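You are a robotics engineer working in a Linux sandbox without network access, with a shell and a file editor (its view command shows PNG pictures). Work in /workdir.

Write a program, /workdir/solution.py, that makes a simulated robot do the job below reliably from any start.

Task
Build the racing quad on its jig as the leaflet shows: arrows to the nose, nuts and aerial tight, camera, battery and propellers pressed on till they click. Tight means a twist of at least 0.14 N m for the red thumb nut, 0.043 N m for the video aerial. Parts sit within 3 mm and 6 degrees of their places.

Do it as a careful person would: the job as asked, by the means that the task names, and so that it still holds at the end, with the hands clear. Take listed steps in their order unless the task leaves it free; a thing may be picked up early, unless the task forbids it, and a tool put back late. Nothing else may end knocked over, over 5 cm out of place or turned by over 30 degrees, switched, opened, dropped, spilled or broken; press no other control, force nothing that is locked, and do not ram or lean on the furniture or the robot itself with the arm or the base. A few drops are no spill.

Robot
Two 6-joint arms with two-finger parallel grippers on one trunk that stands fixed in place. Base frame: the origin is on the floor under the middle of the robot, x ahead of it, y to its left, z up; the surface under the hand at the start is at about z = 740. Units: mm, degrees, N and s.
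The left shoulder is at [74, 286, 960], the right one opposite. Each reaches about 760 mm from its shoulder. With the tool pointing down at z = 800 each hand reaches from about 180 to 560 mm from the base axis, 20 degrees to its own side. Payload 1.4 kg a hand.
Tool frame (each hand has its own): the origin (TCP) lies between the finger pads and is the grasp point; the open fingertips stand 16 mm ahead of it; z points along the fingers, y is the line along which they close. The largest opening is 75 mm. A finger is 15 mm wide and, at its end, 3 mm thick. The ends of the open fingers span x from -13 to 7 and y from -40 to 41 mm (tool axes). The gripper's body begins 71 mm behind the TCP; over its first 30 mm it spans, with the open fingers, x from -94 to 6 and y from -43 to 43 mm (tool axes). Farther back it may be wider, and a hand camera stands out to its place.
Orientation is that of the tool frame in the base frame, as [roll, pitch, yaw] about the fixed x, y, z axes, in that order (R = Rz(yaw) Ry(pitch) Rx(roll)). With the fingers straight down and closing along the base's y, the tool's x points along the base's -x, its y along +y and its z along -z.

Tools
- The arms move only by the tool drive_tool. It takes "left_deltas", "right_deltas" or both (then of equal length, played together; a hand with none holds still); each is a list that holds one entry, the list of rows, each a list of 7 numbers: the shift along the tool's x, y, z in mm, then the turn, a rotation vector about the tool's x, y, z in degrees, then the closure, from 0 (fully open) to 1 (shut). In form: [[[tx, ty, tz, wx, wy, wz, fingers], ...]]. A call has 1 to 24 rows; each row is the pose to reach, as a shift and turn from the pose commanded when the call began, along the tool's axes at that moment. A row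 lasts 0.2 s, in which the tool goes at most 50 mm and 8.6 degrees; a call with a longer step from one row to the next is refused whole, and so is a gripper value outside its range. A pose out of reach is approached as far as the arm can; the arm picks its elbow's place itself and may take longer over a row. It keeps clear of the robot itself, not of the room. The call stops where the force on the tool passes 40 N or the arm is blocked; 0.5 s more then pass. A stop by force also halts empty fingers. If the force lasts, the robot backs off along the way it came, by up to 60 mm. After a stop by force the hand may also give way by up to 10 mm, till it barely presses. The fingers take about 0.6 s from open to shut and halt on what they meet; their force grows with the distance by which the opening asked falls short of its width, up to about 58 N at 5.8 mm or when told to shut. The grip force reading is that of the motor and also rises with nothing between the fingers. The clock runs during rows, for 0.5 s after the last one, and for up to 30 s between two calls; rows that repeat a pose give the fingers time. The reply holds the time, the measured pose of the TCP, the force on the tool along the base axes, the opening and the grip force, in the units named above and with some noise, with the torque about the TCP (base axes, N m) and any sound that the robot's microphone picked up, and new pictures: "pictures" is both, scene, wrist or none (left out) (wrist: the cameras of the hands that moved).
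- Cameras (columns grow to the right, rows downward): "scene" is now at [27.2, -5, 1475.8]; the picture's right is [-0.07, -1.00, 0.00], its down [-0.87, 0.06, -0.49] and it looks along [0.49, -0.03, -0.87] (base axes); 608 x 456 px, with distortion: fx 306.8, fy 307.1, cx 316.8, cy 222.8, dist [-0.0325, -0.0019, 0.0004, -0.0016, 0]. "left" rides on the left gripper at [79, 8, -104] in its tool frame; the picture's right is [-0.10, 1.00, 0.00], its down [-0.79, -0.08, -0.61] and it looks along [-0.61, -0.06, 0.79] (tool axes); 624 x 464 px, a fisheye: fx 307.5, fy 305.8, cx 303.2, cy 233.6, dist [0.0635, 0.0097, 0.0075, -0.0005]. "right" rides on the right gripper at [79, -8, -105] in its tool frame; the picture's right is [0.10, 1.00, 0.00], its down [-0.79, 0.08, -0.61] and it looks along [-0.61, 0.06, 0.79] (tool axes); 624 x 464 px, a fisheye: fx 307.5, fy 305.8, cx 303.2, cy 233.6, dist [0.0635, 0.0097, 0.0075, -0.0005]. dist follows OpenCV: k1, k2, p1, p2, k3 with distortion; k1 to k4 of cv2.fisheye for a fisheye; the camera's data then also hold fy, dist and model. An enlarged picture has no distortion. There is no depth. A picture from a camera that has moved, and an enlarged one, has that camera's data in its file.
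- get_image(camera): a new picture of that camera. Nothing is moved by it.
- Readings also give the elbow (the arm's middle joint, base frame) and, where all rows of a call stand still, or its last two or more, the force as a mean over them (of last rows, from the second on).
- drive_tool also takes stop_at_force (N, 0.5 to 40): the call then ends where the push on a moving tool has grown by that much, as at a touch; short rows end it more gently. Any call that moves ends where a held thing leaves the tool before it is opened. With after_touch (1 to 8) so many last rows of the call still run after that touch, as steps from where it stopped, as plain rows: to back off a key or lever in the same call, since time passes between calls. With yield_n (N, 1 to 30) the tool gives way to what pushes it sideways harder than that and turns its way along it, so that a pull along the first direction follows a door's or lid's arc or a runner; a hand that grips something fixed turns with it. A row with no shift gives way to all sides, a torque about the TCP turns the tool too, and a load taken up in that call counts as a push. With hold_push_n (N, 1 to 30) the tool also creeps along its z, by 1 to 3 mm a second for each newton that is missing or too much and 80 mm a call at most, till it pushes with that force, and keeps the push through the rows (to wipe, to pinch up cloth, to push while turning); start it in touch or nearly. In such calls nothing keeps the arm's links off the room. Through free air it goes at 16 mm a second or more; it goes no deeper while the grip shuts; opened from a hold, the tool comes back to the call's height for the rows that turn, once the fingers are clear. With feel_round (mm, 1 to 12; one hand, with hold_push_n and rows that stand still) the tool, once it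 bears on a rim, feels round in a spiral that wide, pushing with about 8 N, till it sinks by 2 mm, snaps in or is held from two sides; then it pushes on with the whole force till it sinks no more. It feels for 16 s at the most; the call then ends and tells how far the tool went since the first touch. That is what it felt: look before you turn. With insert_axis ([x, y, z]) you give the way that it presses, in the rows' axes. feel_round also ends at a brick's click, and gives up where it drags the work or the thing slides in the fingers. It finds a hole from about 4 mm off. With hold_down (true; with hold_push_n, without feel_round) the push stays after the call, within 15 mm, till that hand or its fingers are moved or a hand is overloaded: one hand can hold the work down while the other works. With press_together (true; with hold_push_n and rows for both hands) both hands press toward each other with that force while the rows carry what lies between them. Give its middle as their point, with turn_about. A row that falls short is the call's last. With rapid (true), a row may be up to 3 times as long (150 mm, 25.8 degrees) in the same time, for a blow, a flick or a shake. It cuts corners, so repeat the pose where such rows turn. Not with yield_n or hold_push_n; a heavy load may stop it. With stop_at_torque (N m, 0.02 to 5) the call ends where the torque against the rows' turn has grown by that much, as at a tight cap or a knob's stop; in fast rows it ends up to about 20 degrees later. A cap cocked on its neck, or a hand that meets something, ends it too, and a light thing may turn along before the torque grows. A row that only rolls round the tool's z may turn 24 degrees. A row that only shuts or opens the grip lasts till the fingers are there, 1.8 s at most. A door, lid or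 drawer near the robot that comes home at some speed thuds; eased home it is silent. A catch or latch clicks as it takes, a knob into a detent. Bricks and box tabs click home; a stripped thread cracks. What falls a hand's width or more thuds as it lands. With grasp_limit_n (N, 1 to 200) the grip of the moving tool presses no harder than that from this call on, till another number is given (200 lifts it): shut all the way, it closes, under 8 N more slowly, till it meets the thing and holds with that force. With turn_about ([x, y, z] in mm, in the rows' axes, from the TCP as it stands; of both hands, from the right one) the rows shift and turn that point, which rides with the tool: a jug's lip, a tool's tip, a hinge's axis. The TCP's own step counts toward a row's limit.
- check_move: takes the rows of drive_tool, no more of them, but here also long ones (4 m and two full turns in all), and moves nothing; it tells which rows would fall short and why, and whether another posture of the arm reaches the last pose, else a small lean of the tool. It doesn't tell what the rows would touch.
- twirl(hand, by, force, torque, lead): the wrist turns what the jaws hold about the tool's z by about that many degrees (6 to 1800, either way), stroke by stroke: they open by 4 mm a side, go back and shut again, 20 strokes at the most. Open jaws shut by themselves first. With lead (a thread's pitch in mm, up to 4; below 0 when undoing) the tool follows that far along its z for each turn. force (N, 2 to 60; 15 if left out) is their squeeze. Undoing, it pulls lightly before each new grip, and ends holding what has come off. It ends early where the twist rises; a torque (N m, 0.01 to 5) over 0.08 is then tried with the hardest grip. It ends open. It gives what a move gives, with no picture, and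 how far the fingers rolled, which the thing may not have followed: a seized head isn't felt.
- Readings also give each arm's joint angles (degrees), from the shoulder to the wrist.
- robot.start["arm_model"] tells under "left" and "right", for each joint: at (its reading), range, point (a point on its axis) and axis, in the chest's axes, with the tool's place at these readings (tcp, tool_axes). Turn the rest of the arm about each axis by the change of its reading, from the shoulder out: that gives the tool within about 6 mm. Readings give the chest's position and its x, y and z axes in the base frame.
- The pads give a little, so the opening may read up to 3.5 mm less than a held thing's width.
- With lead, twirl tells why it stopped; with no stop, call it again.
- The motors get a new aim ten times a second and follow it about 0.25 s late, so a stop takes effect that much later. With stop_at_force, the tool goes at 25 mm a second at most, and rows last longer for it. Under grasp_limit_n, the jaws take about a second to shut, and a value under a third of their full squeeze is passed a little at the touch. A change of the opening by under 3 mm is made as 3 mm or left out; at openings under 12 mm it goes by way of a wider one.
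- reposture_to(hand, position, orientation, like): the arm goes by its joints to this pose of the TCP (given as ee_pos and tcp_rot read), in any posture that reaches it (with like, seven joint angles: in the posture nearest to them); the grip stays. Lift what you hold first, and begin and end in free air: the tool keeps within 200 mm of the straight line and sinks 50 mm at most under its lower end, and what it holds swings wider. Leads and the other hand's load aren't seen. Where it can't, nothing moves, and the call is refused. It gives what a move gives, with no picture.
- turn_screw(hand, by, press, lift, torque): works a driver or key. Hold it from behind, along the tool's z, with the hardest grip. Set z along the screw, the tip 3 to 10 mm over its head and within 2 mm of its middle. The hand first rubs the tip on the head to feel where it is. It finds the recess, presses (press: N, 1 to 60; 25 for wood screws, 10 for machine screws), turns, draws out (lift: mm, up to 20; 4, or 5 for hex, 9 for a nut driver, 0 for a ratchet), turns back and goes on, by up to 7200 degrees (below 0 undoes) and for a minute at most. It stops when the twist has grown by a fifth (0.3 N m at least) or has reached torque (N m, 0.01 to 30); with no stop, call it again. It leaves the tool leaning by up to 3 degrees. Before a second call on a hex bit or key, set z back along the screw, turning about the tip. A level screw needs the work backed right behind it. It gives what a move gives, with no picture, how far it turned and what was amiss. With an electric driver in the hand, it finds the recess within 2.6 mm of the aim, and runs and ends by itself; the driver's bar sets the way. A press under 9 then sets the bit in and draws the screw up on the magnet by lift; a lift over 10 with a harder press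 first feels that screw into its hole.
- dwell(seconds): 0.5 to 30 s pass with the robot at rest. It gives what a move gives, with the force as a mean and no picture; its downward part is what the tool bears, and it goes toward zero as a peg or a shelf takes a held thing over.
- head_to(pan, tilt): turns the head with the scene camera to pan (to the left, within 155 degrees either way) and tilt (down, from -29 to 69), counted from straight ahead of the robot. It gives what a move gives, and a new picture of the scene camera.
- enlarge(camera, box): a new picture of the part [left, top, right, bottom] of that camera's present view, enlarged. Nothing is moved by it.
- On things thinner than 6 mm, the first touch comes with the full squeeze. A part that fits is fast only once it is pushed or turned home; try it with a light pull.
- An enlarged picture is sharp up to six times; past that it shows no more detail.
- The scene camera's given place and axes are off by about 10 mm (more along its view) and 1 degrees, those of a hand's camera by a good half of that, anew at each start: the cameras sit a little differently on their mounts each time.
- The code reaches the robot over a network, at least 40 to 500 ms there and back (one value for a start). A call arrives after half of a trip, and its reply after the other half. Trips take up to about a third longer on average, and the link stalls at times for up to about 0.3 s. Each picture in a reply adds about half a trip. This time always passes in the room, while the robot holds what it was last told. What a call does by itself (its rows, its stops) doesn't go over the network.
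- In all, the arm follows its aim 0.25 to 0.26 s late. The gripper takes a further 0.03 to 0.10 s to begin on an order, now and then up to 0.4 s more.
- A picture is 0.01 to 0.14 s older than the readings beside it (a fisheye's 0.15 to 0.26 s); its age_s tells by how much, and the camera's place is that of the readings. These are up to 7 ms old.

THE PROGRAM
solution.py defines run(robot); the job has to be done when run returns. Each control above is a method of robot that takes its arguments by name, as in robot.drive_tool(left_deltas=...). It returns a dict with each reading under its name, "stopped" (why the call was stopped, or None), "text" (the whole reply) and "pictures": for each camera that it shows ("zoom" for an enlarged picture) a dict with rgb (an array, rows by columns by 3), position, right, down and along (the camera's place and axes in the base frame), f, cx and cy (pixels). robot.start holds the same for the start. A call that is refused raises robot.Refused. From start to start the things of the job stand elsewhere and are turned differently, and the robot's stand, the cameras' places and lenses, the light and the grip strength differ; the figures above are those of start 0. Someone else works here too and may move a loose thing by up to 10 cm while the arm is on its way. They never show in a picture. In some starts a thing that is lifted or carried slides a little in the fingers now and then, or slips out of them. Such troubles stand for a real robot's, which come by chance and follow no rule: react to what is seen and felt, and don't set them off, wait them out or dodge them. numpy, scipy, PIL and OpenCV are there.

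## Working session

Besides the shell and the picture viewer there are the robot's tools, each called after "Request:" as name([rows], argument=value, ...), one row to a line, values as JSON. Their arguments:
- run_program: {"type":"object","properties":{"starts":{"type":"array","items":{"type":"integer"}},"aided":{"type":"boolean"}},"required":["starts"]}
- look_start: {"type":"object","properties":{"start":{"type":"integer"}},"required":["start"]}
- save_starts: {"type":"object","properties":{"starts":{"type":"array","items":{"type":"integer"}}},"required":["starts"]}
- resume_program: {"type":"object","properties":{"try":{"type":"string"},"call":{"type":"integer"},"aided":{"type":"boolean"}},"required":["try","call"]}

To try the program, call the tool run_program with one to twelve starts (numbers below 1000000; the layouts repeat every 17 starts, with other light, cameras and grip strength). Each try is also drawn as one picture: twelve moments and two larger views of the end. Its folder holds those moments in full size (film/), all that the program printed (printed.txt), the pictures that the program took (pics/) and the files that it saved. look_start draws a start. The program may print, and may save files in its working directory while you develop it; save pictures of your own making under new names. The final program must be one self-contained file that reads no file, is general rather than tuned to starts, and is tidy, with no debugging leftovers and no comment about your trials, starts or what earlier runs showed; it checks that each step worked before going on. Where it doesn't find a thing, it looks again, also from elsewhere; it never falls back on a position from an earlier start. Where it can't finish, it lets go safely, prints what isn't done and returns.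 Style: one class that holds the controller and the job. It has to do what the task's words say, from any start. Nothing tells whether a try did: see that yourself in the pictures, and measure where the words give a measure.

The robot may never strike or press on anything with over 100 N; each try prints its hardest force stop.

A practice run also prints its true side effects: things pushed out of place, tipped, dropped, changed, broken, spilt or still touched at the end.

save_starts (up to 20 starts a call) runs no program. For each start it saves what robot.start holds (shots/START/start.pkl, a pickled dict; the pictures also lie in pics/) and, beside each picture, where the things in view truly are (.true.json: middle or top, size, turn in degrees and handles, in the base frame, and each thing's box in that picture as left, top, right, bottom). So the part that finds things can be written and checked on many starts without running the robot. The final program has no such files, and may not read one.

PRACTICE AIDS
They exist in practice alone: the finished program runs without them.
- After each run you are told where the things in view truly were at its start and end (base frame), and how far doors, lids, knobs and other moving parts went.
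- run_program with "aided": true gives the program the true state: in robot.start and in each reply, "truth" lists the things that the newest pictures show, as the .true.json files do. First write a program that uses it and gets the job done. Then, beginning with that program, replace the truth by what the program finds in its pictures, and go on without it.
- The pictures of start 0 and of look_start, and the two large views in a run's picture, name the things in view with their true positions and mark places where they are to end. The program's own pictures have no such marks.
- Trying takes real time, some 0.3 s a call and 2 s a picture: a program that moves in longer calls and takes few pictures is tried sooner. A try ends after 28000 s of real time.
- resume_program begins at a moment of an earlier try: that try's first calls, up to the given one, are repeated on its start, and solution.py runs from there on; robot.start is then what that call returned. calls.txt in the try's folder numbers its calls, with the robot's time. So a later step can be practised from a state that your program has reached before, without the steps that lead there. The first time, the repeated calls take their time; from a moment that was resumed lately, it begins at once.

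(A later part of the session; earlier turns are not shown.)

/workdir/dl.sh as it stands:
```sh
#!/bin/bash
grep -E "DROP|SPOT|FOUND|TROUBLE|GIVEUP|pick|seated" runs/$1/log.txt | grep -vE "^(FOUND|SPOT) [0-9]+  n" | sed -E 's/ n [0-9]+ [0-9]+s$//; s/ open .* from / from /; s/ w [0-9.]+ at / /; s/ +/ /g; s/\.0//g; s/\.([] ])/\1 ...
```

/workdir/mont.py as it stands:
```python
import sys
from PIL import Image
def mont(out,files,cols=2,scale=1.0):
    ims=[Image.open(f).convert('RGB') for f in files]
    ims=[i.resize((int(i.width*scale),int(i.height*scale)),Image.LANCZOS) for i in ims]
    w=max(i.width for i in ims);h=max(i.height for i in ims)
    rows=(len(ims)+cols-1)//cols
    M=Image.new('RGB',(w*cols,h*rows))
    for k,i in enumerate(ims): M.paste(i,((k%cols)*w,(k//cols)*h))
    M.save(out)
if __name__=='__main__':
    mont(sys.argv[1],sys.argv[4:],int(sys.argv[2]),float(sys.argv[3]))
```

View /workdir/v/m.png

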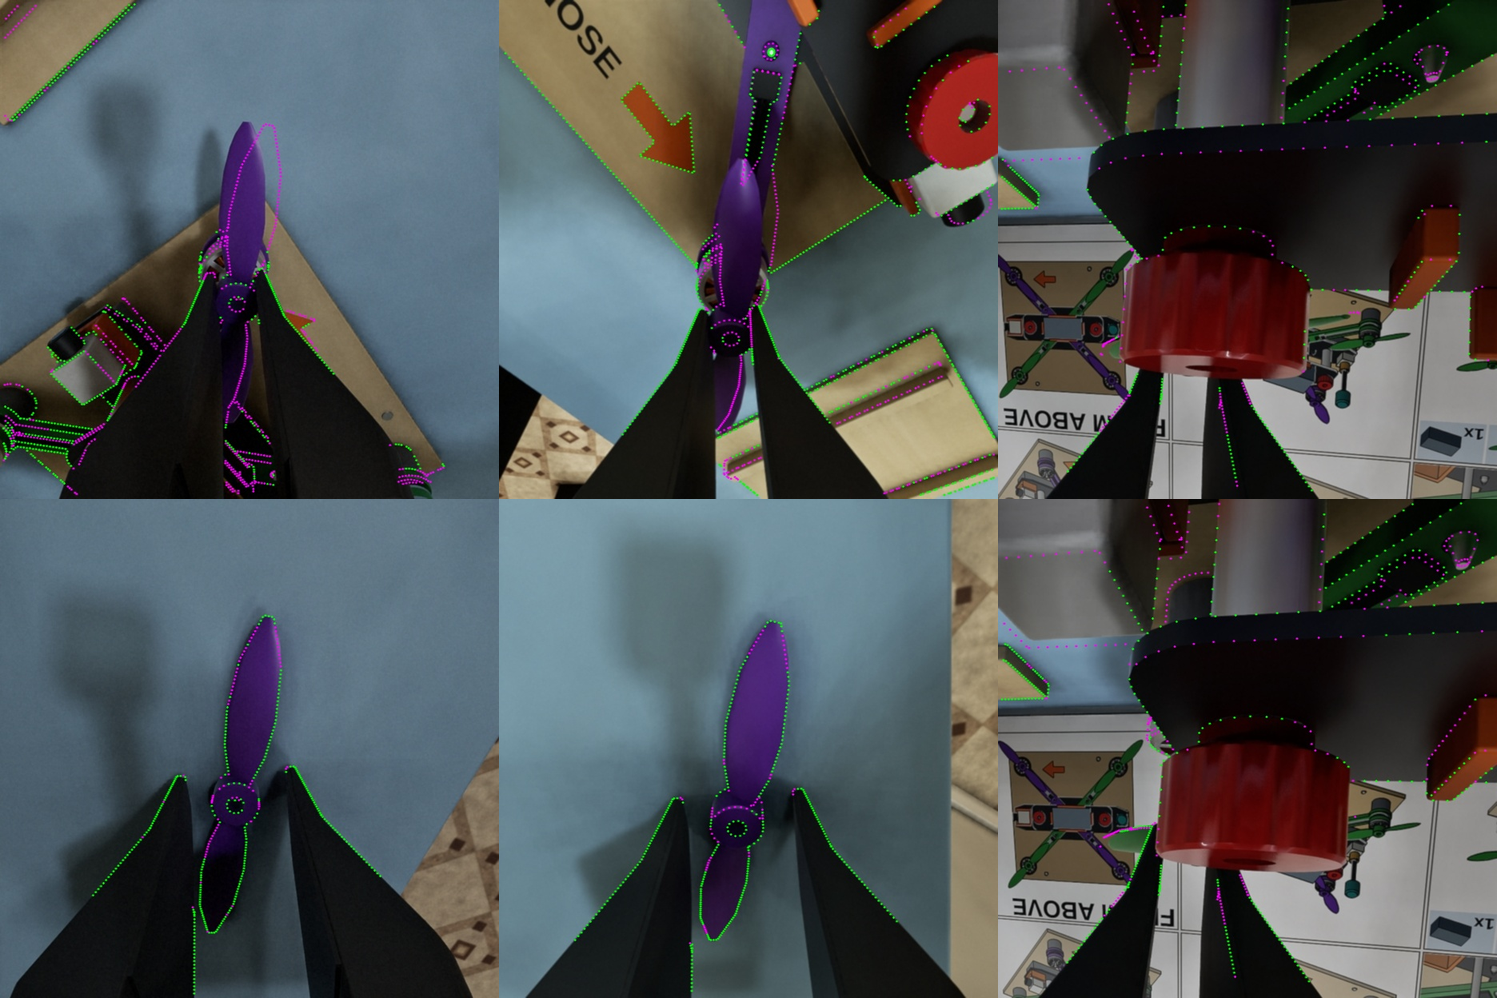

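```bash
cd /workdir; sed -n '378,$p' runs/034_start28/log.txt | grep -vE "drive . n(2[0-4]|1[0-9]) .*F \[[-0-2. ]*\].* stops so far: [0-9]$" | sed -E 's/ stops so far.*//; s/stopped in row.*//' | cut -c1-170 | head -135
```

```text
 pick camera left cost 45.8 stop w 27.8 at [ 4.  9. 28.] pitch 43 43 open 43.8 39.8 stroke 0.0 from [551. 489. 750.] to [304.  63. 750.]
  326 drive l n14  [529.4 494.1 835. ] F [-4. -2.  1.] o 44.0 g 0.1  the left forearm leant on something, up to 31 N hardest press of base, trunk or arm so far: 44 N
  327 drive l n10  [532.7 497.3 832.1] F [-5. -5.  3.] o 44.0 g 0.0  the left forearm leant on something, up to 35 N hardest press of base, trunk or arm so far: 44 N
   miss [ 4.7  4.2 30.9] [ 1.9 -2.4 -0.8] r508
  328 LOOK f458 0.1s tip [ 0.4 -1.3  2.5  0.1 -0.3 -0.1] ji94 grar84 puar70 grpr72 ba83 ae86 ca56 sl0 sl30
  329 LOOK f294 0.9s tip [ 0.   0.1  0.4  0.  -0.1  0. ] ji91 bopl42 grar54 grar28 puar70 rebo48 yebo66 grpr86 ba79 ae96 sl4 sl30 blbo41
SPOT 329 ca[534 505 754]t43 s0.88 m1.65 n 23 10s
TROUBLE the camera does not lie as expected
  330 drive l n6  [520.3 489.1 840.5] F [-1. -2.  0.] o 44.0 g 0.1  the left forearm leant on something, up to 35 N hardest press of base, trunk or arm so far: 44 N
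SURVEY 341 gone ['ca']
FOUND 341 ca[538 493 750]t90 s0.89 m1.68 n 23 0s
MOVE 18 done 8 call 341
 pick camera left cost 54.4 stop w 27.8 at [ 4. 11. 26.] pitch -30 -30 open 43.8 34.3 stroke 0.0 from [551. 489. 750.] to [299.  63. 750.]
  343 drive l n3  [520.3 501.9 784.5] F [-2. -2.  0.] o 44.0 g 0.1  hardest press of base, trunk or arm so far: 44 N
   miss [ -2.4  -7.5 -29.3] [ 0.8 -0.5  0.2] r509
  345 LOOK f460 0.1s tip [ 0.1 -0.3 -0.8 -0.  -0.2 -0.1] grpr54 ba71 ca99
  346 drive l n17  [527.6 499.  785.7] F [-4. -4.  4.] o 44.0 g 0.0  the left forearm leant on something, up to 32 N hardest press of base, trunk or arm so far: 44 N
   miss [ 2.9 -0.2 23.8] [ 1.4 -1.4  0.2] r509
  347 LOOK f891 0.1s tip [ 0.2 -0.1  0.5  0.   0.   0. ] ba67 ca81
   miss [1.  0.3 6.6] [ 1.2 -1.   0.2] r509
  349 LOOK f892 0.1s tip [-0.1  0.4 -0.2  0.  -0.  -0.1] ba69 ca79
  350 drive l n17  [522.9 495.9 759.9] F [-4.  1.  5.] o 44.0 g 0.3  the left forearm leant on something, up to 18 N hardest press of base, trunk or arm so far: 44 N
   miss [-2.3  0.4 -1.4] [ 0.2 -0.6  0.2] r509
  351 LOOK f890 0.2s tip [-0.4  0.9 -0.7  0.1 -0.1 -0.2] ba42 ca77
  352 drive l n17  [526.7 494.6 777.1] F [-4. -3.  4.] o 44.0 g 0.1  the left forearm leant on something, up to 27 N hardest press of base, trunk or arm so far: 44 N
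   miss [ 0.6  1.8 15.1] [ 1. -1.  0.] r509
  353 LOOK f894 0.1s tip [ 0.4 -1.3  0.3 -0.1  0.1  0.1] ba73 ca81
TROUBLE the fingers did not get round the camera
  354 drive l n7  [524.7 491.8 803. ] F [ 0. -0. -1.] o 44.0 g 0.1  the left forearm leant on something, up to 27 N hardest press of base, trunk or arm so far: 44 N
  356 drive l n3  [ 296.   339.6 1109.6] F [ 1. -1.  2.] o 44.0 g 0.0  hardest press of base, trunk or arm so far: 44 N
SURVEY 366 gone []
FOUND 366  n 23 0s
MOVE 19 done 8 call 366
 pick camera left cost 56.6 stop w 26.3 at [ 6. 11. 13.] pitch 30 30 open 42.3 42.3 stroke 0.0 from [551. 489. 750.] to [286.  78. 750.]
  367 drive l n14  [537.7 489.  813. ] F [ 3. -0.  0.] o 44.0 g 0.1  hardest press of base, trunk or arm so far: 44 N
   miss [ -0.4  -2.7 -11.8] [ 0.7 -0.8  0.3] r514
  369 LOOK f438 0.1s tip [ 0.4 -0.  -1.7  0.  -0.  -0.1] grpr70 ba85 ca61
  370 LOOK f295 0.1s tip [ 0.2 -0.1  0.1  0.  -0.   0. ] grpr75 pupr55 ba84
SPOT 370 ca[527 485 754]t5 s0.88 m1.28 n 23 3s
TROUBLE the camera does not lie as expected
  371 drive l n6  [534.5 488.3 826.8] F [-0.  0. -1.] o 44.0 g 0.0  hardest press of base, trunk or arm so far: 44 N
SURVEY 382 gone []
FOUND 382  n 23 0s
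MOVE 20 done 8 call 382
 pick camera left cost 16.4 stop w 27.8 at [ 4. -0. 32.] pitch 4 0 open 43.8 43.8 stroke 0.0 from [531. 488. 741.] to [303.  80. 740.]
  383 drive l n12  [527.9 478.4 832.8] F [-3. -2. -0.] o 44.0 g 0.1  hardest press of base, trunk or arm so far: 44 N
   miss [-1.3  0.6 -1.3] [ 0.8 -0.4  0.3] r501
  385 LOOK f516 0.3s tip [-0.6 -0.  -0.9  0.2 -0.1 -0.1] ji100 grpr66 ba76 ca38
   miss [-4.6 10.1 36.3] [ 0.9 -0.4 -1.1] r510
  387 LOOK f854 0.4s tip [ 0.3 -2.7  0.9  0.2 -0.1  0.2] grpr44 ba65 ca27
TROUBLE the fingers did not get round the camera
  388 drive l n9  [523.3 478.6 846.5] F [-4. -1. -1.] o 44.0 g 0.1  the left forearm leant on something, up to 30 N hardest press of base, trunk or arm so far: 44 N
SURVEY 399 gone ['ca']
FOUND 399 ca[538 493 750]t90 s0.92 m1.71 n 23 0s
MOVE 21 done 8 call 399
 pick camera left cost 56.1 stop w 27.8 at [ 4. 11. 26.] pitch -30 -30 open 43.8 34.3 stroke 0.0 from [551. 489. 750.] to [299.  63. 750.]
  401 drive l n3  [528.4 491.9 833.4] F [-1. -2.  2.] o 44.0 g 0.1  the left forearm leant on something, up to 11 N hardest press of base, trunk or arm so far: 44 N
   miss [-0.   2.4 13.2] [ 0.6 -0.6 -0.2] r509
  403 LOOK f621 0.1s tip [-0.3  0.  -0.4 -0.1 -0.  -0.1] grpr62 ba77 ca94
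  404 drive l n15  [524.6 493.  812. ] F [-0. -1.  0.] o 44.0 g 0.1 
TROUBLE the left arm was stopped: 
  405 drive l n5  [526.8 495.4 844.6] F [-0. -0. -0.] o 44.0 g 0.1  hardest press of base, trunk or arm so far: 44 N
  407 drive l n3  [ 297.4  342.7 1117.1] F [ 1.  0. -1.] o 44.0 g 0.1  hardest press of base, trunk or arm so far: 44 N
SURVEY 417 gone []
FOUND 417  n 23 0s
MOVE 22 done 8 call 417
 pick camera left cost 57.7 stop w 26.3 at [ 8. 10. 13.] pitch 39 39 open 42.3 32.8 stroke 0.0 from [551. 489. 750.] to [286.  78. 750.]
   miss [ 7.9 -4.6 -1.9] [ 1.1 -1.9  0.3] r512
  420 LOOK f415 0.1s tip [ 0.   0.  -1.5 -0.   0.  -0.1] grpr74 ba80 ca71
   miss [ 0.1 -0.1 -1.9] [ 1.  -1.5  0.2] r513
  422 LOOK f899 0.3s tip [-0.3  0.1 -0.5 -0.   0.1  0. ] ba61 ca34
   miss [ 0.3  0.4 -0.2] [ 0.9 -1.6  0.2] r512
  424 LOOK f896 0.3s tip [ 0.1 -0.1 -0.3  0.   0.  -0. ] ba68 ca52
  425 drive l n1 grasp_lim=45.0 [533.9 485.4 763.9] F [-2. -1.  0.] o 26.3 g 43.4  hardest press of base, trunk or arm so far: 44 N
  426 drive l n5  [530.6 483.9 801.7] F [ 0.  0. -1.] o 26.3 g 44.1  hardest press of base, trunk or arm so far: 44 N
  429 drive l n8  [295.4  71.3 787.7] F [-0.  0. -0.] o 26.3 g 43.9  hardest press of base, trunk or arm so far: 44 N
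   miss [ -0.1  -1.  -11.3] [ 1.1 -1.1  0.2] r326
  431 LOOK f300 0.2s tip [-0.1  0.7  0.1 -0.  -0.3 -0. ] ji86 tr99 puar69 ca56 grip [-0.1 -0.  -0.  -0.1  0.  -0. ] 
   miss [ 0.5 -0.9 -1.9] [ 0.9 -1.1  0.2] r326
  433 LOOK f300 0.2s tip [ 0.1 -0.2  0.2 -0.  -0.1  0.1] ji91 tr89 puar63 ca89 grip [-0.2 -0.  -0.  -0.  -0.7 -0.1] 
   miss [-0.   1.1  2.8] [ 0.9 -1.4  0.2] r326
  435 drive l n1  [291.5  69.8 761.9] F [ 1. -0. -1.] o 33.3 g 0.0  hardest press of base, trunk or arm so far: 44 N
  436 drive l n5  [289.4  67.3 806.6] F [ 0.  0. -1.] o 33.3 g 0.1  hardest press of base, trunk or arm so far: 44 N
MOVE 23 done 8 call 436
 pick camera left cost 39.1 stop w 26.3 at [ 0. 12. 13.] pitch 0 0 open 42.3 42.3 stroke 0.0 from [286.  77. 750.] to [304.  63. 750.]
  437 drive l n7  [287.4  57.9 825.5] F [-0.  2.  0.] o 42.3 g 0.1  hardest press of base, trunk or arm so far: 44 N
   miss [0.4 2.2 1.5] [ 0.4 -1.3 -0. ] r329
  439 LOOK f531 0.1s tip [ 0.  -0.6  0.2 -0.  -0.2 -0.1] ji98 tr64 puar69 ca63
  440 LOOK f309 0.1s tip [-0.2  0.  -0.1  0.1  0.   0.2] ji100 tr86 topl68 puar63
SPOT 440 ca[299  75 750]t90 s0.73 m0.98 n 23 0s
TROUBLE the camera does not lie as expected
  441 drive l n6  [286.   59.1 845.1] F [ 0. -0. -0.] o 42.3 g 0.2  hardest press of base, trunk or arm so far: 44 N
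  442 drive l n24  [ 339.3  277.3 1069.3] F [-3.  0. -3.] o 42.3 g 0.1  hardest press of base, trunk or arm so far: 44 N
  443 drive l n8  [ 289.8  337.4 1129.7] F [-0.  1. -1.] o 42.3 g 0.0  hardest press of base, trunk or arm so far: 44 N
SURVEY 453 gone []
FOUND 453  n 23 0s
MOVE 24 done 8 call 453
 pick camera right cost 39.1 stop w 27.8 at [ 4. 12. 20.] pitch 0 0 open 43.8 43.8 stroke 0.0 from [285.  76. 750.] to [304.  63. 750.]
   miss [2.5 0.4 1.9] [ 0.3 -0.1  0.3] r446
  456 LOOK f562 0.1s tip [ 0.6 -0.1 -0.5  0.  -0.1 -0. ] ji94 tr64 puar74 ca84
   miss [-0.5  0.6 -1.6] [ 0.  -0.   0.1] r445
  458 LOOK f881 0.3s tip [-0.   0.2 -0.2  0.   0.   0. ] ca65
   miss [ 0.6 -0.3  1.2] [ 0.3 -0.2  0.3] r445
  460 LOOK f877 0.1s tip [ 0.5 -0.2  0.2 -0.  -0.   0.1] tr62 ca67
   miss [-0.2 -1.7 -0.4] [ 0.1 -0.   0.2] r446
  462 LOOK f877 0.1s tip [-0.1 -0.3 -0.4  0.1  0.   0. ] tr56 ca70
  463 drive r n1 grasp_lim=45.0 [294.8  75.4 765.6] F [-1. -0.  0.] o 27.2 g 40.3  hardest press of base, trunk or arm so far: 44 N
  464 drive r n5  [292.2  73.1 804.2] F [-1. -0. -2.] o 27.2 g 41.4  hardest press of base, trunk or arm so far: 44 N
  466 drive r n3  [290.7  88.3 806.2] F [0. 1. 1.] o 27.2 g 40.7  hardest press of base, trunk or arm so far: 44 N
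   miss [-0.5  2.9  1.3] [ 0.3 -0.1  0.2] r452
  468 LOOK f300 0.9s tip [-0.8 -0.6  0.5 -0.1  0.2 -0. ] ji81 tr100 topl44 bopl51 grar76 puar66 rebo60 yebo51 ba67 nu40 blbo34 ca61 grip [ 0.2  0.  -0.1  0.1  0.4  0. ] 
   miss [ 0.8 -1.7  0.6] [ 0.3 -0.3  0.3] r452
  470 drive r n1  [294.7  88.4 764.7] F [-0. -1. -0.] o 44.2 g 0.1  hardest press of base, trunk or arm so far: 44 N
  471 drive r n5  [292.5  86.4 802.7] F [-0. -1. -1.] o 44.2 g 0.0  hardest press of base, trunk or arm so far: 44 N
MOVE 25 done 8 call 471
 pick camera left cost 24.3 stop w 27.8 at [ 4. 10. 27.] pitch -39 51 open 43.8 36.8 stroke 0.0 from [306.  63. 750.] to [296.  78. 740.]
   miss [-2.3 -0.9 -3.1] [ 1.  -0.9  0. ] r320
  475 LOOK f736 0.1s tip [ 0.   0.1  0.5 -0.   0.1 -0. ] ji100 tr79 puar73 ca93
   miss [ 1.8 -1.5  0.3] [ 1.  -1.2  0.1] r322
  477 LOOK f890 0.1s tip [ 0.3  0.3 -0.3  0.  -0.1 -0. ] ca75
  478 drive l n1 grasp_lim=45.0 [294.   81.1 763.7] F [1. 1. 0.] o 27.2 g 43.8  hardest press of base, trunk or arm so far: 44 N
  479 drive l n6  [292.5  79.5 809.6] F [ 0.  0. -1.] o 27.2 g 43.8  hardest press of base, trunk or arm so far: 44 N
  480 drive l n24  [297.3  69.  840.7] F [ 1. -0. -1.] o 0.0 g 25.3 
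  481 dwell l n0 seconds=1 [296.9  69.  840.2] F [-0.  0.  0.] o 0.0 g 25.4  hardest press of base, trunk or arm so far: 44 N
TROUBLE the camera slipped in the fingers
  482 drive l n5  [296.6  69.4 880.7] F [ 1.  1. -1.] o 0.0 g 24.8  hardest press of base, trunk or arm so far: 44 N
SURVEY 493 gone []
FOUND 493 ca[336  61 750]t90 s0.85 m1.67 n 23 0s
MOVE 26 done 8 call 493
 pick camera left cost 34.0 stop w 27.8 at [ 4. -9. 29.] pitch 47 -43 open 43.8 34.3 stroke 0.0 from [345.  51. 750.] to [304.  77. 740.]
   miss [-0.4 -2.1 -3.1] [ 0.1 -0.1 -0. ] r349
  496 LOOK f443 0.2s tip [-1.3 -0.2 -0.5  0.   0.   0.2] ji94 tr74 topl66 bopl41 grar73 puar72 ae88 nu93 nu66 sl17 sl8 ca78
   miss [-0.6  0.2  0.1] [ 0.2 -0.1  0.1] r349
  498 LOOK f898 0.2s tip [-0.4  0.  -0.5  0.   0.1  0.1] ji89 topl77 puar88 ae89 sl0 ca88
  499 drive l n1 grasp_lim=45.0 [311.1  60.  764.6] F [1. 0. 0.] o 27.2 g 43.1  hardest press of base, trunk or arm so far: 44 N
```

```bash
cd /workdir; for r in runs/02[6-9]_* runs/03[0-2]_* runs/034_start1* runs/034_start29; do r=${r#runs/}; [ -f runs/$r/log.txt ] || continue; o=$(./dl.sh $r 110 | awk '/pick camera/{f=1} /pick sleeve/{f=0} f' | sed -E 's/ pick camera//; s/cost [0-9.]+ //' | tr '\n' '|'); [ -n "$o" ] && echo "$r $o"; done; sed -n 1,40p src/f_finding.py
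```

```text
028_start20  left stop [ 4 11 13] pitch 30 30 from [526 319 750] to [301 57 750]| left stop [ 4 10 27] pitch -39 51 from [301 56 750] to [296 45 740]| right final [ 3 -0 32] pitch 12 12 from [294 44 740] to [456 -53 765]|FOUND ca[266 -16 740] n 23|TROUBLE the camera is not where it was|FOUND n 23| right final [ 5 -0 33] pitch 22 22 from [266 -16 740] to [456 -53 765]| OK|
028_start21  left stop [ 1 0 33] pitch -22 -22 from [589 370 740] to [310 -34 740]| right final [ 5 -0 33] pitch 22 22 from [309 -33 740] to [489 -12 764]| OK|
028_start22  left stop [-8 10 13] pitch 39 39 from [501 395 750] to [292 -30 750]|TROUBLE the fingers did not get round the camera|FOUND n 23| left stop [-6 11 13] pitch 30 30 from [501 394 750] to [291 80 750]| right stop [ 4 12 20] pitch 0 0 from [291 80 750] to [280 100 750]| left stop [ 4 10 27] pitch -39 51 from [280 99 750] to [275 88 740]| right final [ 3 -0 32] pitch 12 12 from [273 88 740] to [415 -3 765]| OK|
028_start23  left final [-2 0 32] pitch 0 0 from [475 441 740] to [413 76 765]| OK|
034_start17  left stop [ 4 12 20] pitch 0 0 from [359 71 750] to [308 25 750]| left stop [ 4 10 27] pitch -39 51 from [307 24 750] to [306 -78 740]|TROUBLE the camera has slid too far in the fingers|FOUND 241 ca[308 -96 753] s10 m1.81| right final [-0 0 32] pitch -12 -12 from [304 -95 740] to [490 -66 765]| OK|
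034_start18  left stop [ 3 12 13] pitch 15 15 from [578 322 749] to [328 80 750]|SPOT 333 ca[588 334 749]t90 s0.84 m1.65|TROUBLE the camera does not lie as expected| left stop [ 6 11 13] pitch 30 30 from [579 324 749] to [358 -85 750]|TROUBLE the left arm was stopped: stopped in row 13 (left hand): the arm was blocked; the commanded pose is no| left stop [ 3 12 13] pitch 15 15 from [579 324 749] to [328 80 750]| left stop [ 4 9 29] pitch 47 -43 from [329 79 750] to [326 97 740]| right final [ 6 -0 32] pitch 32 32 from [326 97 740] to [520 -39 765]| OK|
034_start29  left stop [ 4 -9 29] pitch 43 43 from [509 384 740] to [442 -77 740]| right final [ 2 -0 32] pitch 0 0 from [441 -76 740] to [411 -2 765]|SPOT 200 ca[380 -55 753] s0.79 m1.51|TROUBLE the camera does not lie as expected| right final [ 3 -0 32] pitch 12 12 from [380 -50 740] to [411 -2 764]| OK|


# ---------------------------------------------------------------- finding things by their colours

PALETTE = np.array([TABLE_BLUE, WOOD, GREY, BLACK, ORANGE, RED, BLUE, YELLOW, GREEN, PURPLE, TEAL, WHITE, SLATE], float)
SHADES = tone([PALETTE, np.vstack([0.9 * PALETTE[0], 0.6 * PALETTE[1:]])]).reshape(-1, 3) * (0.55, 1, 1)
TABLE, TAKEN, PALE = 0, len(PALETTE), [2, 11, 12]

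# What it counts to see one label (column) where another (row) is expected.  TAKEN is added to the labels that known things explain.
CREDIT = np.hstack([np.eye(TAKEN), 0.1 + 0.35 * np.eye(TAKEN)])
CREDIT[:, TABLE] = -1
CREDIT[np.ix_(PALE, PALE)] = 0.4 + 0.6 * np.eye(3)
CREDIT[PALE, TABLE] = -0.5
CREDIT[1, 3:5] = 0.4  # the plates may cover the wood

# Each kind's number, its chief colour, the turn after which it looks the same, the heights it may
# stand on, and the attitudes (roll, pitch) in which it may rest besides upright.
ON_ITS_SIDES, UPSIDE_DOWN = [(90, 0), (-90, 0)], [(180, 0)]
KINDS = {name: Record(count=count, colour=colour, period=period, heights=heights, attitudes=attitudes)
         for name, count, colour, period, heights, attitudes in [
    ("jig", 1, WOOD, 360, [0], []), ("tray", 1, WOOD, 180, [0], []), ("rack", 1, WOOD, 180, [0], []),
    ("top plate", 1, BLACK, 180, [0, 14], []), ("bottom plate", 1, BLACK, 360, [0, 14], []),
    ("green arm", 2, GREEN, 360, [0], []), ("purple arm", 2, PURPLE, 360, [0], []),
    ("red board", 1, RED, 360, [0], []), ("blue board", 1, BLUE, 360, [0], []), ("yellow board", 1, YELLOW, 360, [0], []),
    ("green propeller", 2, GREEN, 180, [0], []), ("purple propeller", 2, PURPLE, 180, [0], []),
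    ("battery", 1, WHITE, 360, [0], []), ("aerial", 1, TEAL, 0, [0, 6], [(86.7, 0)]),
    ("nut", 2, RED, 0, [0], [(90, 0), (180, 0), (57, 0)]),
    ("camera", 1, WHITE, 360, [0], ON_ITS_SIDES + UPSIDE_DOWN + [(0, -90)]), ("sleeve", 2, WHITE, 0, [0, 6], [(90, 0)])]}
WOODEN, BOARDS = ("jig", "tray", "rack"), ("red board", "blue board", "yellow board")
REVERSIBLE = ("sleeve", "green propeller", "purple propeller")
GLOSSY = {"nut": 0.74}  # the share of a thing that is sure to show its colour

# The turns about x and z after which a thing looks nearly the same.
TWINS = {"jig": [(0, 180)], "camera": [(180, 0)], "nut": [(180, 0)], **dict.fromkeys(BOARDS, [(0, 90), (0, 180), (0, 270)])}


def nearest_colour(tones):
    nearness = (tones * (0.55, 1, 1)).astype(np.float32) @ SHADES.T.astype(np.float32) - dot(SHADES, SHADES).astype(np.float32) / 2
    return (nearness.argmax(-1) % len(PALETTE)).astype(np.uint8)
```

```bash
cd /workdir; python mont.py v/m.png 3 0.7 runs/034_start28/ov477.jpg runs/034_start28/ov498.jpg runs/034_start28/ov424.jpg runs/034_start28/ov369.jpg runs/034_start28/sp370.jpg runs/034_start28/ov439.jpg; tail -12 runs/034_start28/log.txt | cut -c1-200 | sed -E 's/hardest.*//'; grep -B16 "camera has slid" runs/034_start17/log.txt | cut -c1-200
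```

```text
  504 drive l n10  [287.1  80.9 782.4] F [-0. -0.  1.] o 27.2 g 43.2  
   miss [-2.3  0.9 -2.4] [0.4 0.3 0.2] r322
  505 LOOK f300 0.2s tip [ 0.   0.9  0.1  0.1 -0.2 -0.1] ji91 tr82 topl78 bopl43 grar81 puar60 rebo48 nu67 ca100 grip [-0.8 -0.  -0.3  0.1 -0.4 -0.2] 
  506 drive l n11  [290.7  78.  786.1] F [ 0. -0.  0.] o 27.2 g 43.7  
   miss [ 1.3 -0.7  1.1] [0.4 0.1 0.1] r322
  507 LOOK f300 0.6s tip [ 0.4 -0.2  0.3  0.1 -0.1  0.2] ji91 tr80 topl77 bopl46 grar87 puar56 rebo42 nu65 blbo27 ca100 grip [ 0.  0.  0. -0. -0. -0.] 
  508 drive l n10  [288.8  78.4 774. ] F [-1. -0.  2.] o 27.2 g 43.0  
   miss [0.4 0.3 2.3] [-0.3 -0.  -0.2] r322
  509 drive l n1  [288.4  77.1 775.7] F [-0.  0. -1.] o 34.2 g 0.0  
  510 drive l n5  [288.   75.2 821.7] F [ 0. -0. -1.] o 34.2 g 0.0  
  511 drive l n6  [287.8  72.5 868.1] F [ 0.  0. -2.] o 34.2 g 0.1  
  512 drive l n19  [ 300.4  340.3 1129.3] F [-0. -0.  1.] o 34.2 g 0.0  
  214 drive l n10  [306.7  40.3 803.1] F [-0.  0.  0.] o 43.9 g 0.0  
   miss [-1.7  0.4 -2.3] [ 0.3  0.1 -0.1] r356
  215 LOOK f579 0.1s tip [-0.4  0.1  0.2 -0.1  0.   0. ] ji100 ca98
  216 drive l n15  [307.2  37.6 766.3] F [ 1.  0. -0.] o 43.9 g 0.1  
   miss [-0.   0.5  1. ] [0.2 0.2 0. ] r356
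  217 LOOK f879 0.1s tip [ 0.5 -0.   0.3  0.1  0.   0. ] ca91
  218 drive l n1 grasp_lim=45.0 [306.9  36.7 767.9] F [ 2.  0. -0.] o 27.0 g 40.1  
  219 drive l n5  [306.7  35.9 812.4] F [ 0. -1. -1.] o 27.0 g 39.9  
  220 drive l n24  [287.6   2.  827.8] F [ 1. -1. -0.] o 27.0 g 40.2  
  221 drive l n23  [312.6 -86.9 814.2] F [-1.  1.  0.] o 27.0 g 40.4  
  222 drive l n10  [311.2 -86.3 786. ] F [-0.  0.  1.] o 27.0 g 40.8  
   miss [ 0.2 -1.5  0.8] [ 0.5 -0.3  0.1] r453
  223 LOOK f300 0.2s tip [ 0.9  1.2 -0.4 -0.   0.2 -0. ] ji97 tr97 puar62 ca64 grip [ 1.5 -0.   0.8  0.   2.4 -0. ] SLID
  224 drive l n11  [308.8 -88.6 788.4] F [ 0. -0. -0.] o 27.0 g 40.7  
   miss [0.4 0.4 1. ] [ 0.3 -0.4 -0. ] r453
  225 LOOK f300 0.2s tip [-0.1  0.3 -0.   0.  -0.  -0. ] ji96 tr98 puar69 ca63 grip [ 0.1 -0.  -0.7  0.   1.3  0. ] SLID
TROUBLE the camera has slid too far in the fingers
```

View /workdir/v/m.png

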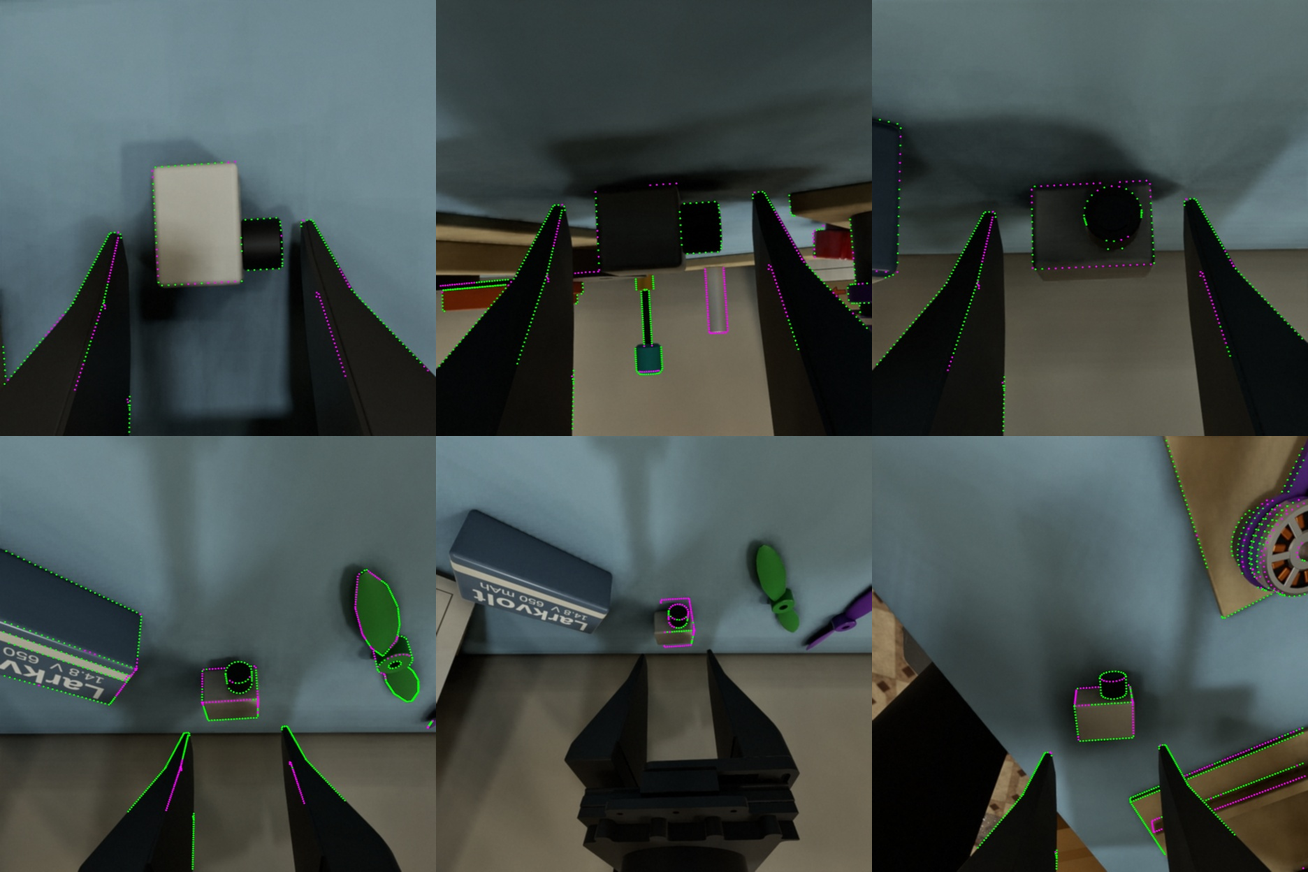

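```bash
cd /workdir; sed -n '150,300p' src/f_finding.py
```

```text
    scales = view.f / norm(on_plane(view, centres, TABLE_Z) - view.T[:3, 3])
    large = [k for k in 1 + np.argsort(-stats[1:, 4]) if stats[k, 4] > 0.05 * (form.radius * scales[k]) ** 2]
    return [(stats[k, :2], stats[k, :2] + stats[k, 2:4], scales[k]) for k in large[:8]]


def resting(form, attitude):
    """The shape's pose when it rests in an attitude at height 0, with its middle over the origin."""
    R = turn("xy", attitude)
    return pose((*-(R @ form.middle)[:2], -(form.corners @ R[2]).min()), R)


def guesses(view, form, kind, attitude):
    """Rough poses at which the shape's colours agree with the picture's, each with the height it stands on."""
    rest, found = resting(form, attitude), []
    level = carry(rest, form.middle)[2]
    for low, high, scale in blobs(view, kind.colour, form):
        margin = 0.3 * form.radius * scale
        stride = max(1.5 * scale, np.sqrt(np.prod(high - low + 2 * margin) / 900))
        spots = np.stack(np.meshgrid(*[np.arange(a - margin, b + margin, stride) for a, b in zip(low, high)]), -1).reshape(-1, 2)
        middle = on_plane(view, (low + high) / 2, TABLE_Z + level) - level * UP
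        for yaw in np.arange(0, 360 if attitude[0] % 180 else kind.period or 1, 10 if form.radius > 40 else 15):
            uv, expected = silhouette(view, form, flat(*middle, yaw) @ rest, 120)
            merit = agreement(view, uv + (spots - (low + high) / 2)[:, None], expected)
            found.append((merit.max(), spots[merit.argmax()], yaw))
    distinct = []
    for merit, spot, yaw in sorted(found, key=lambda guess: -guess[0]):
        alike = [abs(wrap(yaw - turned)) for other, turned in distinct if norm(spot - other) < form.radius * scale]
        if merit > 0.1 and len(alike) < 3 and min(alike, default=180) > 25:
            distinct.append((spot, yaw))
    return [(flat(*on_plane(view, spot, TABLE_Z + level + height) - level * UP, yaw) @ rest, height)
            for spot, yaw in distinct[:6] for height in kind.heights]


def facing(direction):
    """Some axes whose z points in this direction."""
    x = unit(np.cross((0.6, 0.8, 0.031), direction))
    return np.array([x, np.cross(direction, x), direction]).T


def tumbled_guesses(view, form, chief, low, high, distance):
    """Poses at this distance, in attitudes all round, that agree best with the picture; their chief colour lies about in a box."""
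    eye, axes, found = view.T[:3, 3], facing(sight_lines(view, (low + high) / 2)), []
    margin = 0.2 * form.radius * view.f / distance
    stride = np.sqrt(np.prod(high - low + 2 * margin) / 350)
    spots = np.stack(np.meshgrid(*[np.arange(a - margin, b + margin, stride) for a, b in zip(low, high)]), -1).reshape(-1, 2)
    grid = np.c_[form.radius * np.mgrid[-1:1:36j, -1:1:36j].reshape(2, -1).T, np.full(36 * 36, distance)]
    spins = axes @ turn("z", np.arange(0, 360, 12)[:, None])
    for k, z in enumerate(np.linspace(1, -1, 120)):
        own = facing(np.r_[np.sqrt(1 - z * z) * np.array([np.cos(2.4 * k), np.sin(2.4 * k)]), z])
        depth, colour, _ = cast(form, form.middle - distance * own[:, 2], unit(grid) @ own.T)
        hits = np.nonzero(np.isfinite(depth))[0]
        some = np.random.default_rng(k).permutation(hits)[:60]
        expected = nearest_colour(tone(colour[some]))
        uv = pixels(view, eye + grid[some] @ spins.transpose(0, 2, 1))
        anchors = np.average(uv, 1, 0.01 + (expected == nearest_colour(tone(chief))))
        merits = (agreement(view, (uv - anchors[:, None])[:, None] + spots[:, None], expected) - 0.3) * len(hits)
        for spin in np.argsort(-merits.max(1))[:4]:
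            middle = spots[merits[spin].argmax()] - anchors[spin] + (low + high) / 2
            T = pose(eye + distance * sight_lines(view, middle), spins[spin] @ own.T) @ pose(-form.middle)
            found.append((merits[spin].max() * (1 + 0.08 * T[2, 2]), T))
    return found


def backed(view, form, T, scene, share):
    """The pose, moved along the line of sight till the shape meets the scene, bar a share of it that may be hidden."""
    eye = view.T[:3, 3]
    points = carry(T, form.edges[::1 + len(form.edges) // 300, :3]) - eye
    scale = np.quantile(trace(scene, eye, unit(points))[0] / norm(points), share)
    scale = min(scale, (TABLE_Z - eye[2]) / points[:, 2].min())
    return shifted(T, (scale - 1) * (carry(T, form.middle) - eye))


def fallen_poses(view, form, kind, scene):
    """Rough poses of a part that may lie anyhow, on anything."""
    found, poses = [], []
    for low, high, _ in blobs(view, kind.colour, form)[:3]:
        depths = trace(scene, view.T[:3, 3], sight_lines(view, low + (high - low) * np.mgrid[0:1:9j, 0:1:9j].reshape(2, -1).T))[0]
        near, far = np.quantile(depths, (0.1, 0.7)) - 0.3 * form.radius
        for distance in np.linspace(far, near, 1 + (far > 1.15 * near)):
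            found += [(merit, T) for merit, T in tumbled_guesses(view, form, kind.colour, low, high, distance) if merit > 0]
    marks = np.array([form.middle + form.radius * axis for axis in (UP, -UP, (1, 0, 0) * np.sign([kind.period]))])
    for _, T in sorted(found, key=lambda guess: -guess[0]):
        if len(poses) < 24 and all(norm(carry(T, marks) - carry(other, marks)).max() > 0.4 * form.radius for other in poses):
            poses.append(T)
    return [backed(view, form, T, scene, share) for T in poses for share in (0.02, 0.3)]


def heights_under(thing, scene):
    """How high above the table the other things are, under the points of a thing's foot."""
    foot = carry(thing.T, thing.form.edges[:, :3])
    foot = foot[foot[:, 2] < foot[:, 2].min() + 1.2]
    eye = foot.mean(0) + 20000 * UP
    rays = unit(foot - eye)
    return eye[2] + rays[:, 2] * trace([other for other in scene if other is not thing], eye, rays)[0] - TABLE_Z


def grounded(view, thing):
    """The thing's pose, drawn back along the line of sight if it dips into the table."""
    sunk, sight = TABLE_Z - carry(thing.T, thing.form.corners)[:, 2].min(), carry(thing.T, thing.form.middle) - view.T[:3, 3]
    return shifted(thing.T, sight * sunk / min(sight[2], -30)) if sunk > 0.7 else thing.T


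def rate(view, thing):
    return thing.score + agreement(view, *silhouette(view, thing.form, thing.T, 600))


def lying(T):
    """The spread of a pose that is free to slide and turn on a level surface."""
    return level_spread(T, 20, 0.2, 0.2, 20)


def leaning_poses(view, thing):
    """Poses that look much like the thing's, but with one side raised."""
    middle = carry(thing.prior, thing.form.middle)
    for lean in (0, 0), (10, 0), (-10, 0), (0, 7), (0, -7):
        raised_middle = on_plane(view, pixels(view, middle), middle[2] + thing.form.radius / 12)
        yield pose(raised_middle, thing.prior[:3, :3] @ turn("xy", lean)) @ pose(-thing.form.middle)


def find(view, name, form, scene, hints, fallen):
    """The likeliest thing of this kind in the picture, or None; if it may have fallen, it is sought in all attitudes."""
    def rated(T, spread, handicap):
        thing = body(name, form, T, spread)
        thing.leaning = handicap > 0.05
        fit([view], [thing], scene, reach_for(view, thing, 3 + form.radius / 10), 200)
        thing.merit = thing.score + min(agreement(view, *silhouette(view, form, thing.T, 600)), GLOSSY.get(name, 1)) - handicap
        return thing

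    def likeliest(best, things):
        least = 1.2 if kind.colour is WHITE else 0.95
        things = [thing for thing in things if not fallen or (thing.score > 0.45 and thing.merit > least and norm((thing.T - view.T)[:3, 3]) < 330)]
        return max([best] + things, key=lambda thing: thing.merit)

    kind = KINDS[name]
    hinted = [rated(T, lying(T), 0) for other, T in hints
              if other == name and all(norm(T[:3, 3] - thing.T[:3, 3]) > 5 for thing in scene if thing.name == name)]
    best = max(hinted, key=lambda thing: thing.merit, default=Record(merit=-np.inf, score=1))
    for attitude in [(0, 0)] + kind.attitudes:
        for T, height in guesses(view, form, kind, attitude):
            under = heights_under(body(name, form, T), [b for b in scene if b.name in WOODEN])
            if abs(under.max() - height) < 3 or (height == 0 and np.median(under) < 1):
                best = likeliest(best, [rated(T, lying(T), 0.02 * any(attitude))])
    if best.score < 0.7 and name not in WOODEN:
        best = likeliest(best, [rated(T, level_spread(T, 20, 4, 6, 20), 8 / form.radius) for T in leaning_poses(view, best)])
    if fallen and best.merit < 1.6:
        found = [rated(T, level_spread(T, 20, 6, 15, 20), 0.1) for T in fallen_poses(view, form, kind, scene)]
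        best = likeliest(best, [rated(thing.T, thing.spread, 0.1) for thing in sorted(found, key=lambda thing: -thing.merit)[:8]])
    if best.merit < 0.75 or best.score < 0.3:
        return None
    if name in REVERSIBLE and best.T[2, 2] < 0:
        best.T = best.prior = turned_about_middle(best, (180, 0))
```

```bash
cd /workdir; cat dev/t32.py; sed -n '300,329p' src/f_finding.py; grep -B3 -h "^SPOT" runs/034_*/log.txt | grep -E "LOOK|SPOT" | sed -E 's/tip \[[^]]*\]//' | cut -c1-150
```

```text
# replay of spot calls: run n...
exec(open('/workdir/dev/rp.py').read().split('if __name__')[0])
def spotb(run,n):
    b=Dev(Spy(Rob(run)));b.robot.r.n=n;b.robot.n=n-1
    side,point,a,k=load_state(b,f'/workdir/runs/{run}/spot{n}.pkl');arm=[x for x in b.arms if x.side==side][0]
    return b,arm,point,a
if __name__=='__main__':
    _L=LOG
    def LOG(*a):
        if a[0] in('SPOT',): _L(*a)
    run=sys.argv[1]
    for n in map(int,sys.argv[2:]):
        b,arm,point,a=spotb(run,n);b.spot(arm,point,*a)
        best.T = best.prior = turned_about_middle(best, (180, 0))
    return best


def turned_about_middle(thing, angles):
    return thing.T @ pose(thing.form.middle, turn("xz", angles)) @ pose(-thing.form.middle)


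def best_twin(view, thing, scene):
    """Of the poses in which the thing looks much the same, takes the one whose edges show best; tells if that is a new one."""
    if thing.name not in TWINS or (thing.name in BOARDS and thing.T[:3, 2] @ (view.T - thing.T)[:3, 3] < 0):
        return False
    twins = [seek(view, body(thing.name, thing.form, turned_about_middle(thing, angles)),
                  [other for other in scene if other is not thing], level_spread(thing.T, 2, 0.3, 0.3, 2), 2)
             for angles in [(0, 0)] + TWINS[thing.name]]
    best = max(twins, key=lambda twin: twin.score + 0.02 * (twin is twins[0]))
    if best is not twins[0]:
        settle(thing, best.T, thing.spread)
    return best is not twins[0]


def take_stock(view, forms, scene, kinds, hints, fallen=False):
    """Adds to the scene what the picture shows of these kinds and the scene lacks."""
    for name in kinds:
        while sum(thing.name == name for thing in scene) < KINDS[name].count:
            thing = find(view, name, forms[name], scene, hints, fallen)
            if thing is None:
                break
            scene.append(thing)
            take_pixels(view, thing)
  66 LOOK f426 0.6s  ji82 puar65 puar8 grpr37 pupr52 ba95
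  67 LOOK f372 0.1s  ji80 bopl35 puar67 grpr42 pupr52 pupr51 ba95
SPOT 67 puar[528 310 755] s0.68 m1.39 n 23 5s
  117 LOOK f459 0.2s  ji96 tr70 topl65 bopl49 grar97 grar65 yebo70 nu71 nu79
SPOT 117 puar[364 -72 755] s0.77 m1.47 n 23 3s
  176 LOOK f486 0.2s  ji86 tr100 bopl49 nu83 puar73
SPOT 176 grar[362  80 755] s0.70 m1.43 n 23 3s
  332 LOOK f482 0.1s  ji88 bopl55 grpr53 ba81 ca67
  333 LOOK f294 1.2s  ji97 tr91 topl55 bopl49 grar62 blbo35 yebo32 grpr55 grpr47 ba81 puar62 rebo45
SPOT 333 ca[588 334 749]t90 s0.84 m1.65 n 23 2s
  148 LOOK f469 0.5s  tr71 ra85 topl59 blbo0 ae81 nu82 sl74
  149 LOOK f315 0.2s  ji86 tr68 ra84 topl73 bopl57 grar63 puar67 rebo52 ba62 ae85 nu82 nu42 sl83
SPOT 149 blbo[ 480 -233  746] s0.78 m1.60 n 23 3s
  328 LOOK f458 0.1s  ji94 grar84 puar70 grpr72 ba83 ae86 ca56 sl0 sl30
  329 LOOK f294 0.9s  ji91 bopl42 grar54 grar28 puar70 rebo48 yebo66 grpr86 ba79 ae96 sl4 sl30 blbo41
SPOT 329 ca[534 505 754]t43 s0.88 m1.65 n 23 10s
  369 LOOK f438 0.1s  grpr70 ba85 ca61
  370 LOOK f295 0.1s  grpr75 pupr55 ba84
SPOT 370 ca[527 485 754]t5 s0.88 m1.28 n 23 3s
  439 LOOK f531 0.1s  ji98 tr64 puar69 ca63
  440 LOOK f309 0.1s  ji100 tr86 topl68 puar63
SPOT 440 ca[299  75 750]t90 s0.73 m0.98 n 23 0s
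  199 LOOK f638 0.5s  ji92 tr59 ra96 topl62 bopl44 puar75 ca0
  200 LOOK f366 0.3s  ji88 tr69 ra89 topl75 bopl48 grar76 puar66 rebo59 sl61 sl74
SPOT 200 ca[380 -55 753] s0.79 m1.51 n 23 5s
  353 LOOK f551 0.2s  ji78 tr57 ra95 bopl49 grar73 puar51 ca83 nu64
  354 LOOK f305 0.5s  ji89 tr51 ra88 topl76 bopl50 grar58 grar62 puar67 rebo57 grpr79 grpr70 pupr59 ae85 sl88 ca48
SPOT 354 nu[442 -78 747] s0.73 m1.47 n 23 4s
  986 LOOK f478 0.3s  ji89 bopl59 grar16
SPOT 986 grpr[290 235 745] s0.90 m1.83 n 23 0s
  1040 LOOK f604 0.1s  ji88 bopl52
SPOT 1040 grpr[292 236 745] s0.94 m1.86 n 23 0s
  1092 LOOK f608 0.1s  ji100
SPOT 1092 grpr[292 237 745] s0.95 m1.90 n 23 0s
```

```bash
cd /workdir; cp -r src old/src_1750; cat ed; grep -n "openings" src/h_builder.py; grep -n "arm_room" src/*.py dev/*.py | cut -c1-160
```

```text
#!/bin/bash
cd /workdir; python -c "import sys;exec(open('dev/ed.py').read());exec(sys.stdin.read())" && ./mk.sh
46:    def drive(self, arm, poses, openings=None, **options):
48:        openings = np.broadcast_to(arm.opening if openings is None else openings, len(poses))
52:                    for T, opening in zip(poses[k:k + 24], openings[k:])]
54:            arm.aim, arm.opening = (arm.read if reply["stopped"] else poses[k + len(rows) - 1]), openings[k + len(rows) - 1]
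src/g_planning.py:64:def arm_room(space, side, postures):
src/g_planning.py:170:    able = np.nonzero((spare > 2) & (arm_room(space, arm.side, postures).min((0, 1)) > 0) & (tools[:, 2, 2] < -0.5)
src/g_planning.py:355:        gaps = [hand_room(space, tools, opening), arm_room(space, arm.side, postures) + 4]
dev/t16.py:10:        A=arm_room(sp,a.side,q).min(0);B=hand_room(sp0,tools,w+3);C=hand_room(sp1,tools,w+9)
dev/t17.py:10:    q=posture_for(arm,T[None]);print(hand_room(space,T[None],14),arm_room(space,arm.side,q),joint_room(q),room(space,carry(T,load)[None],8)+8)
dev/t21.py:9:            q=posture_for(arm,raised(T,h)[None]);print(h,q.round(),joint_room(q),arm_room(space,arm.side,q),hand_room(space,raised(T,h)[None],34))
```

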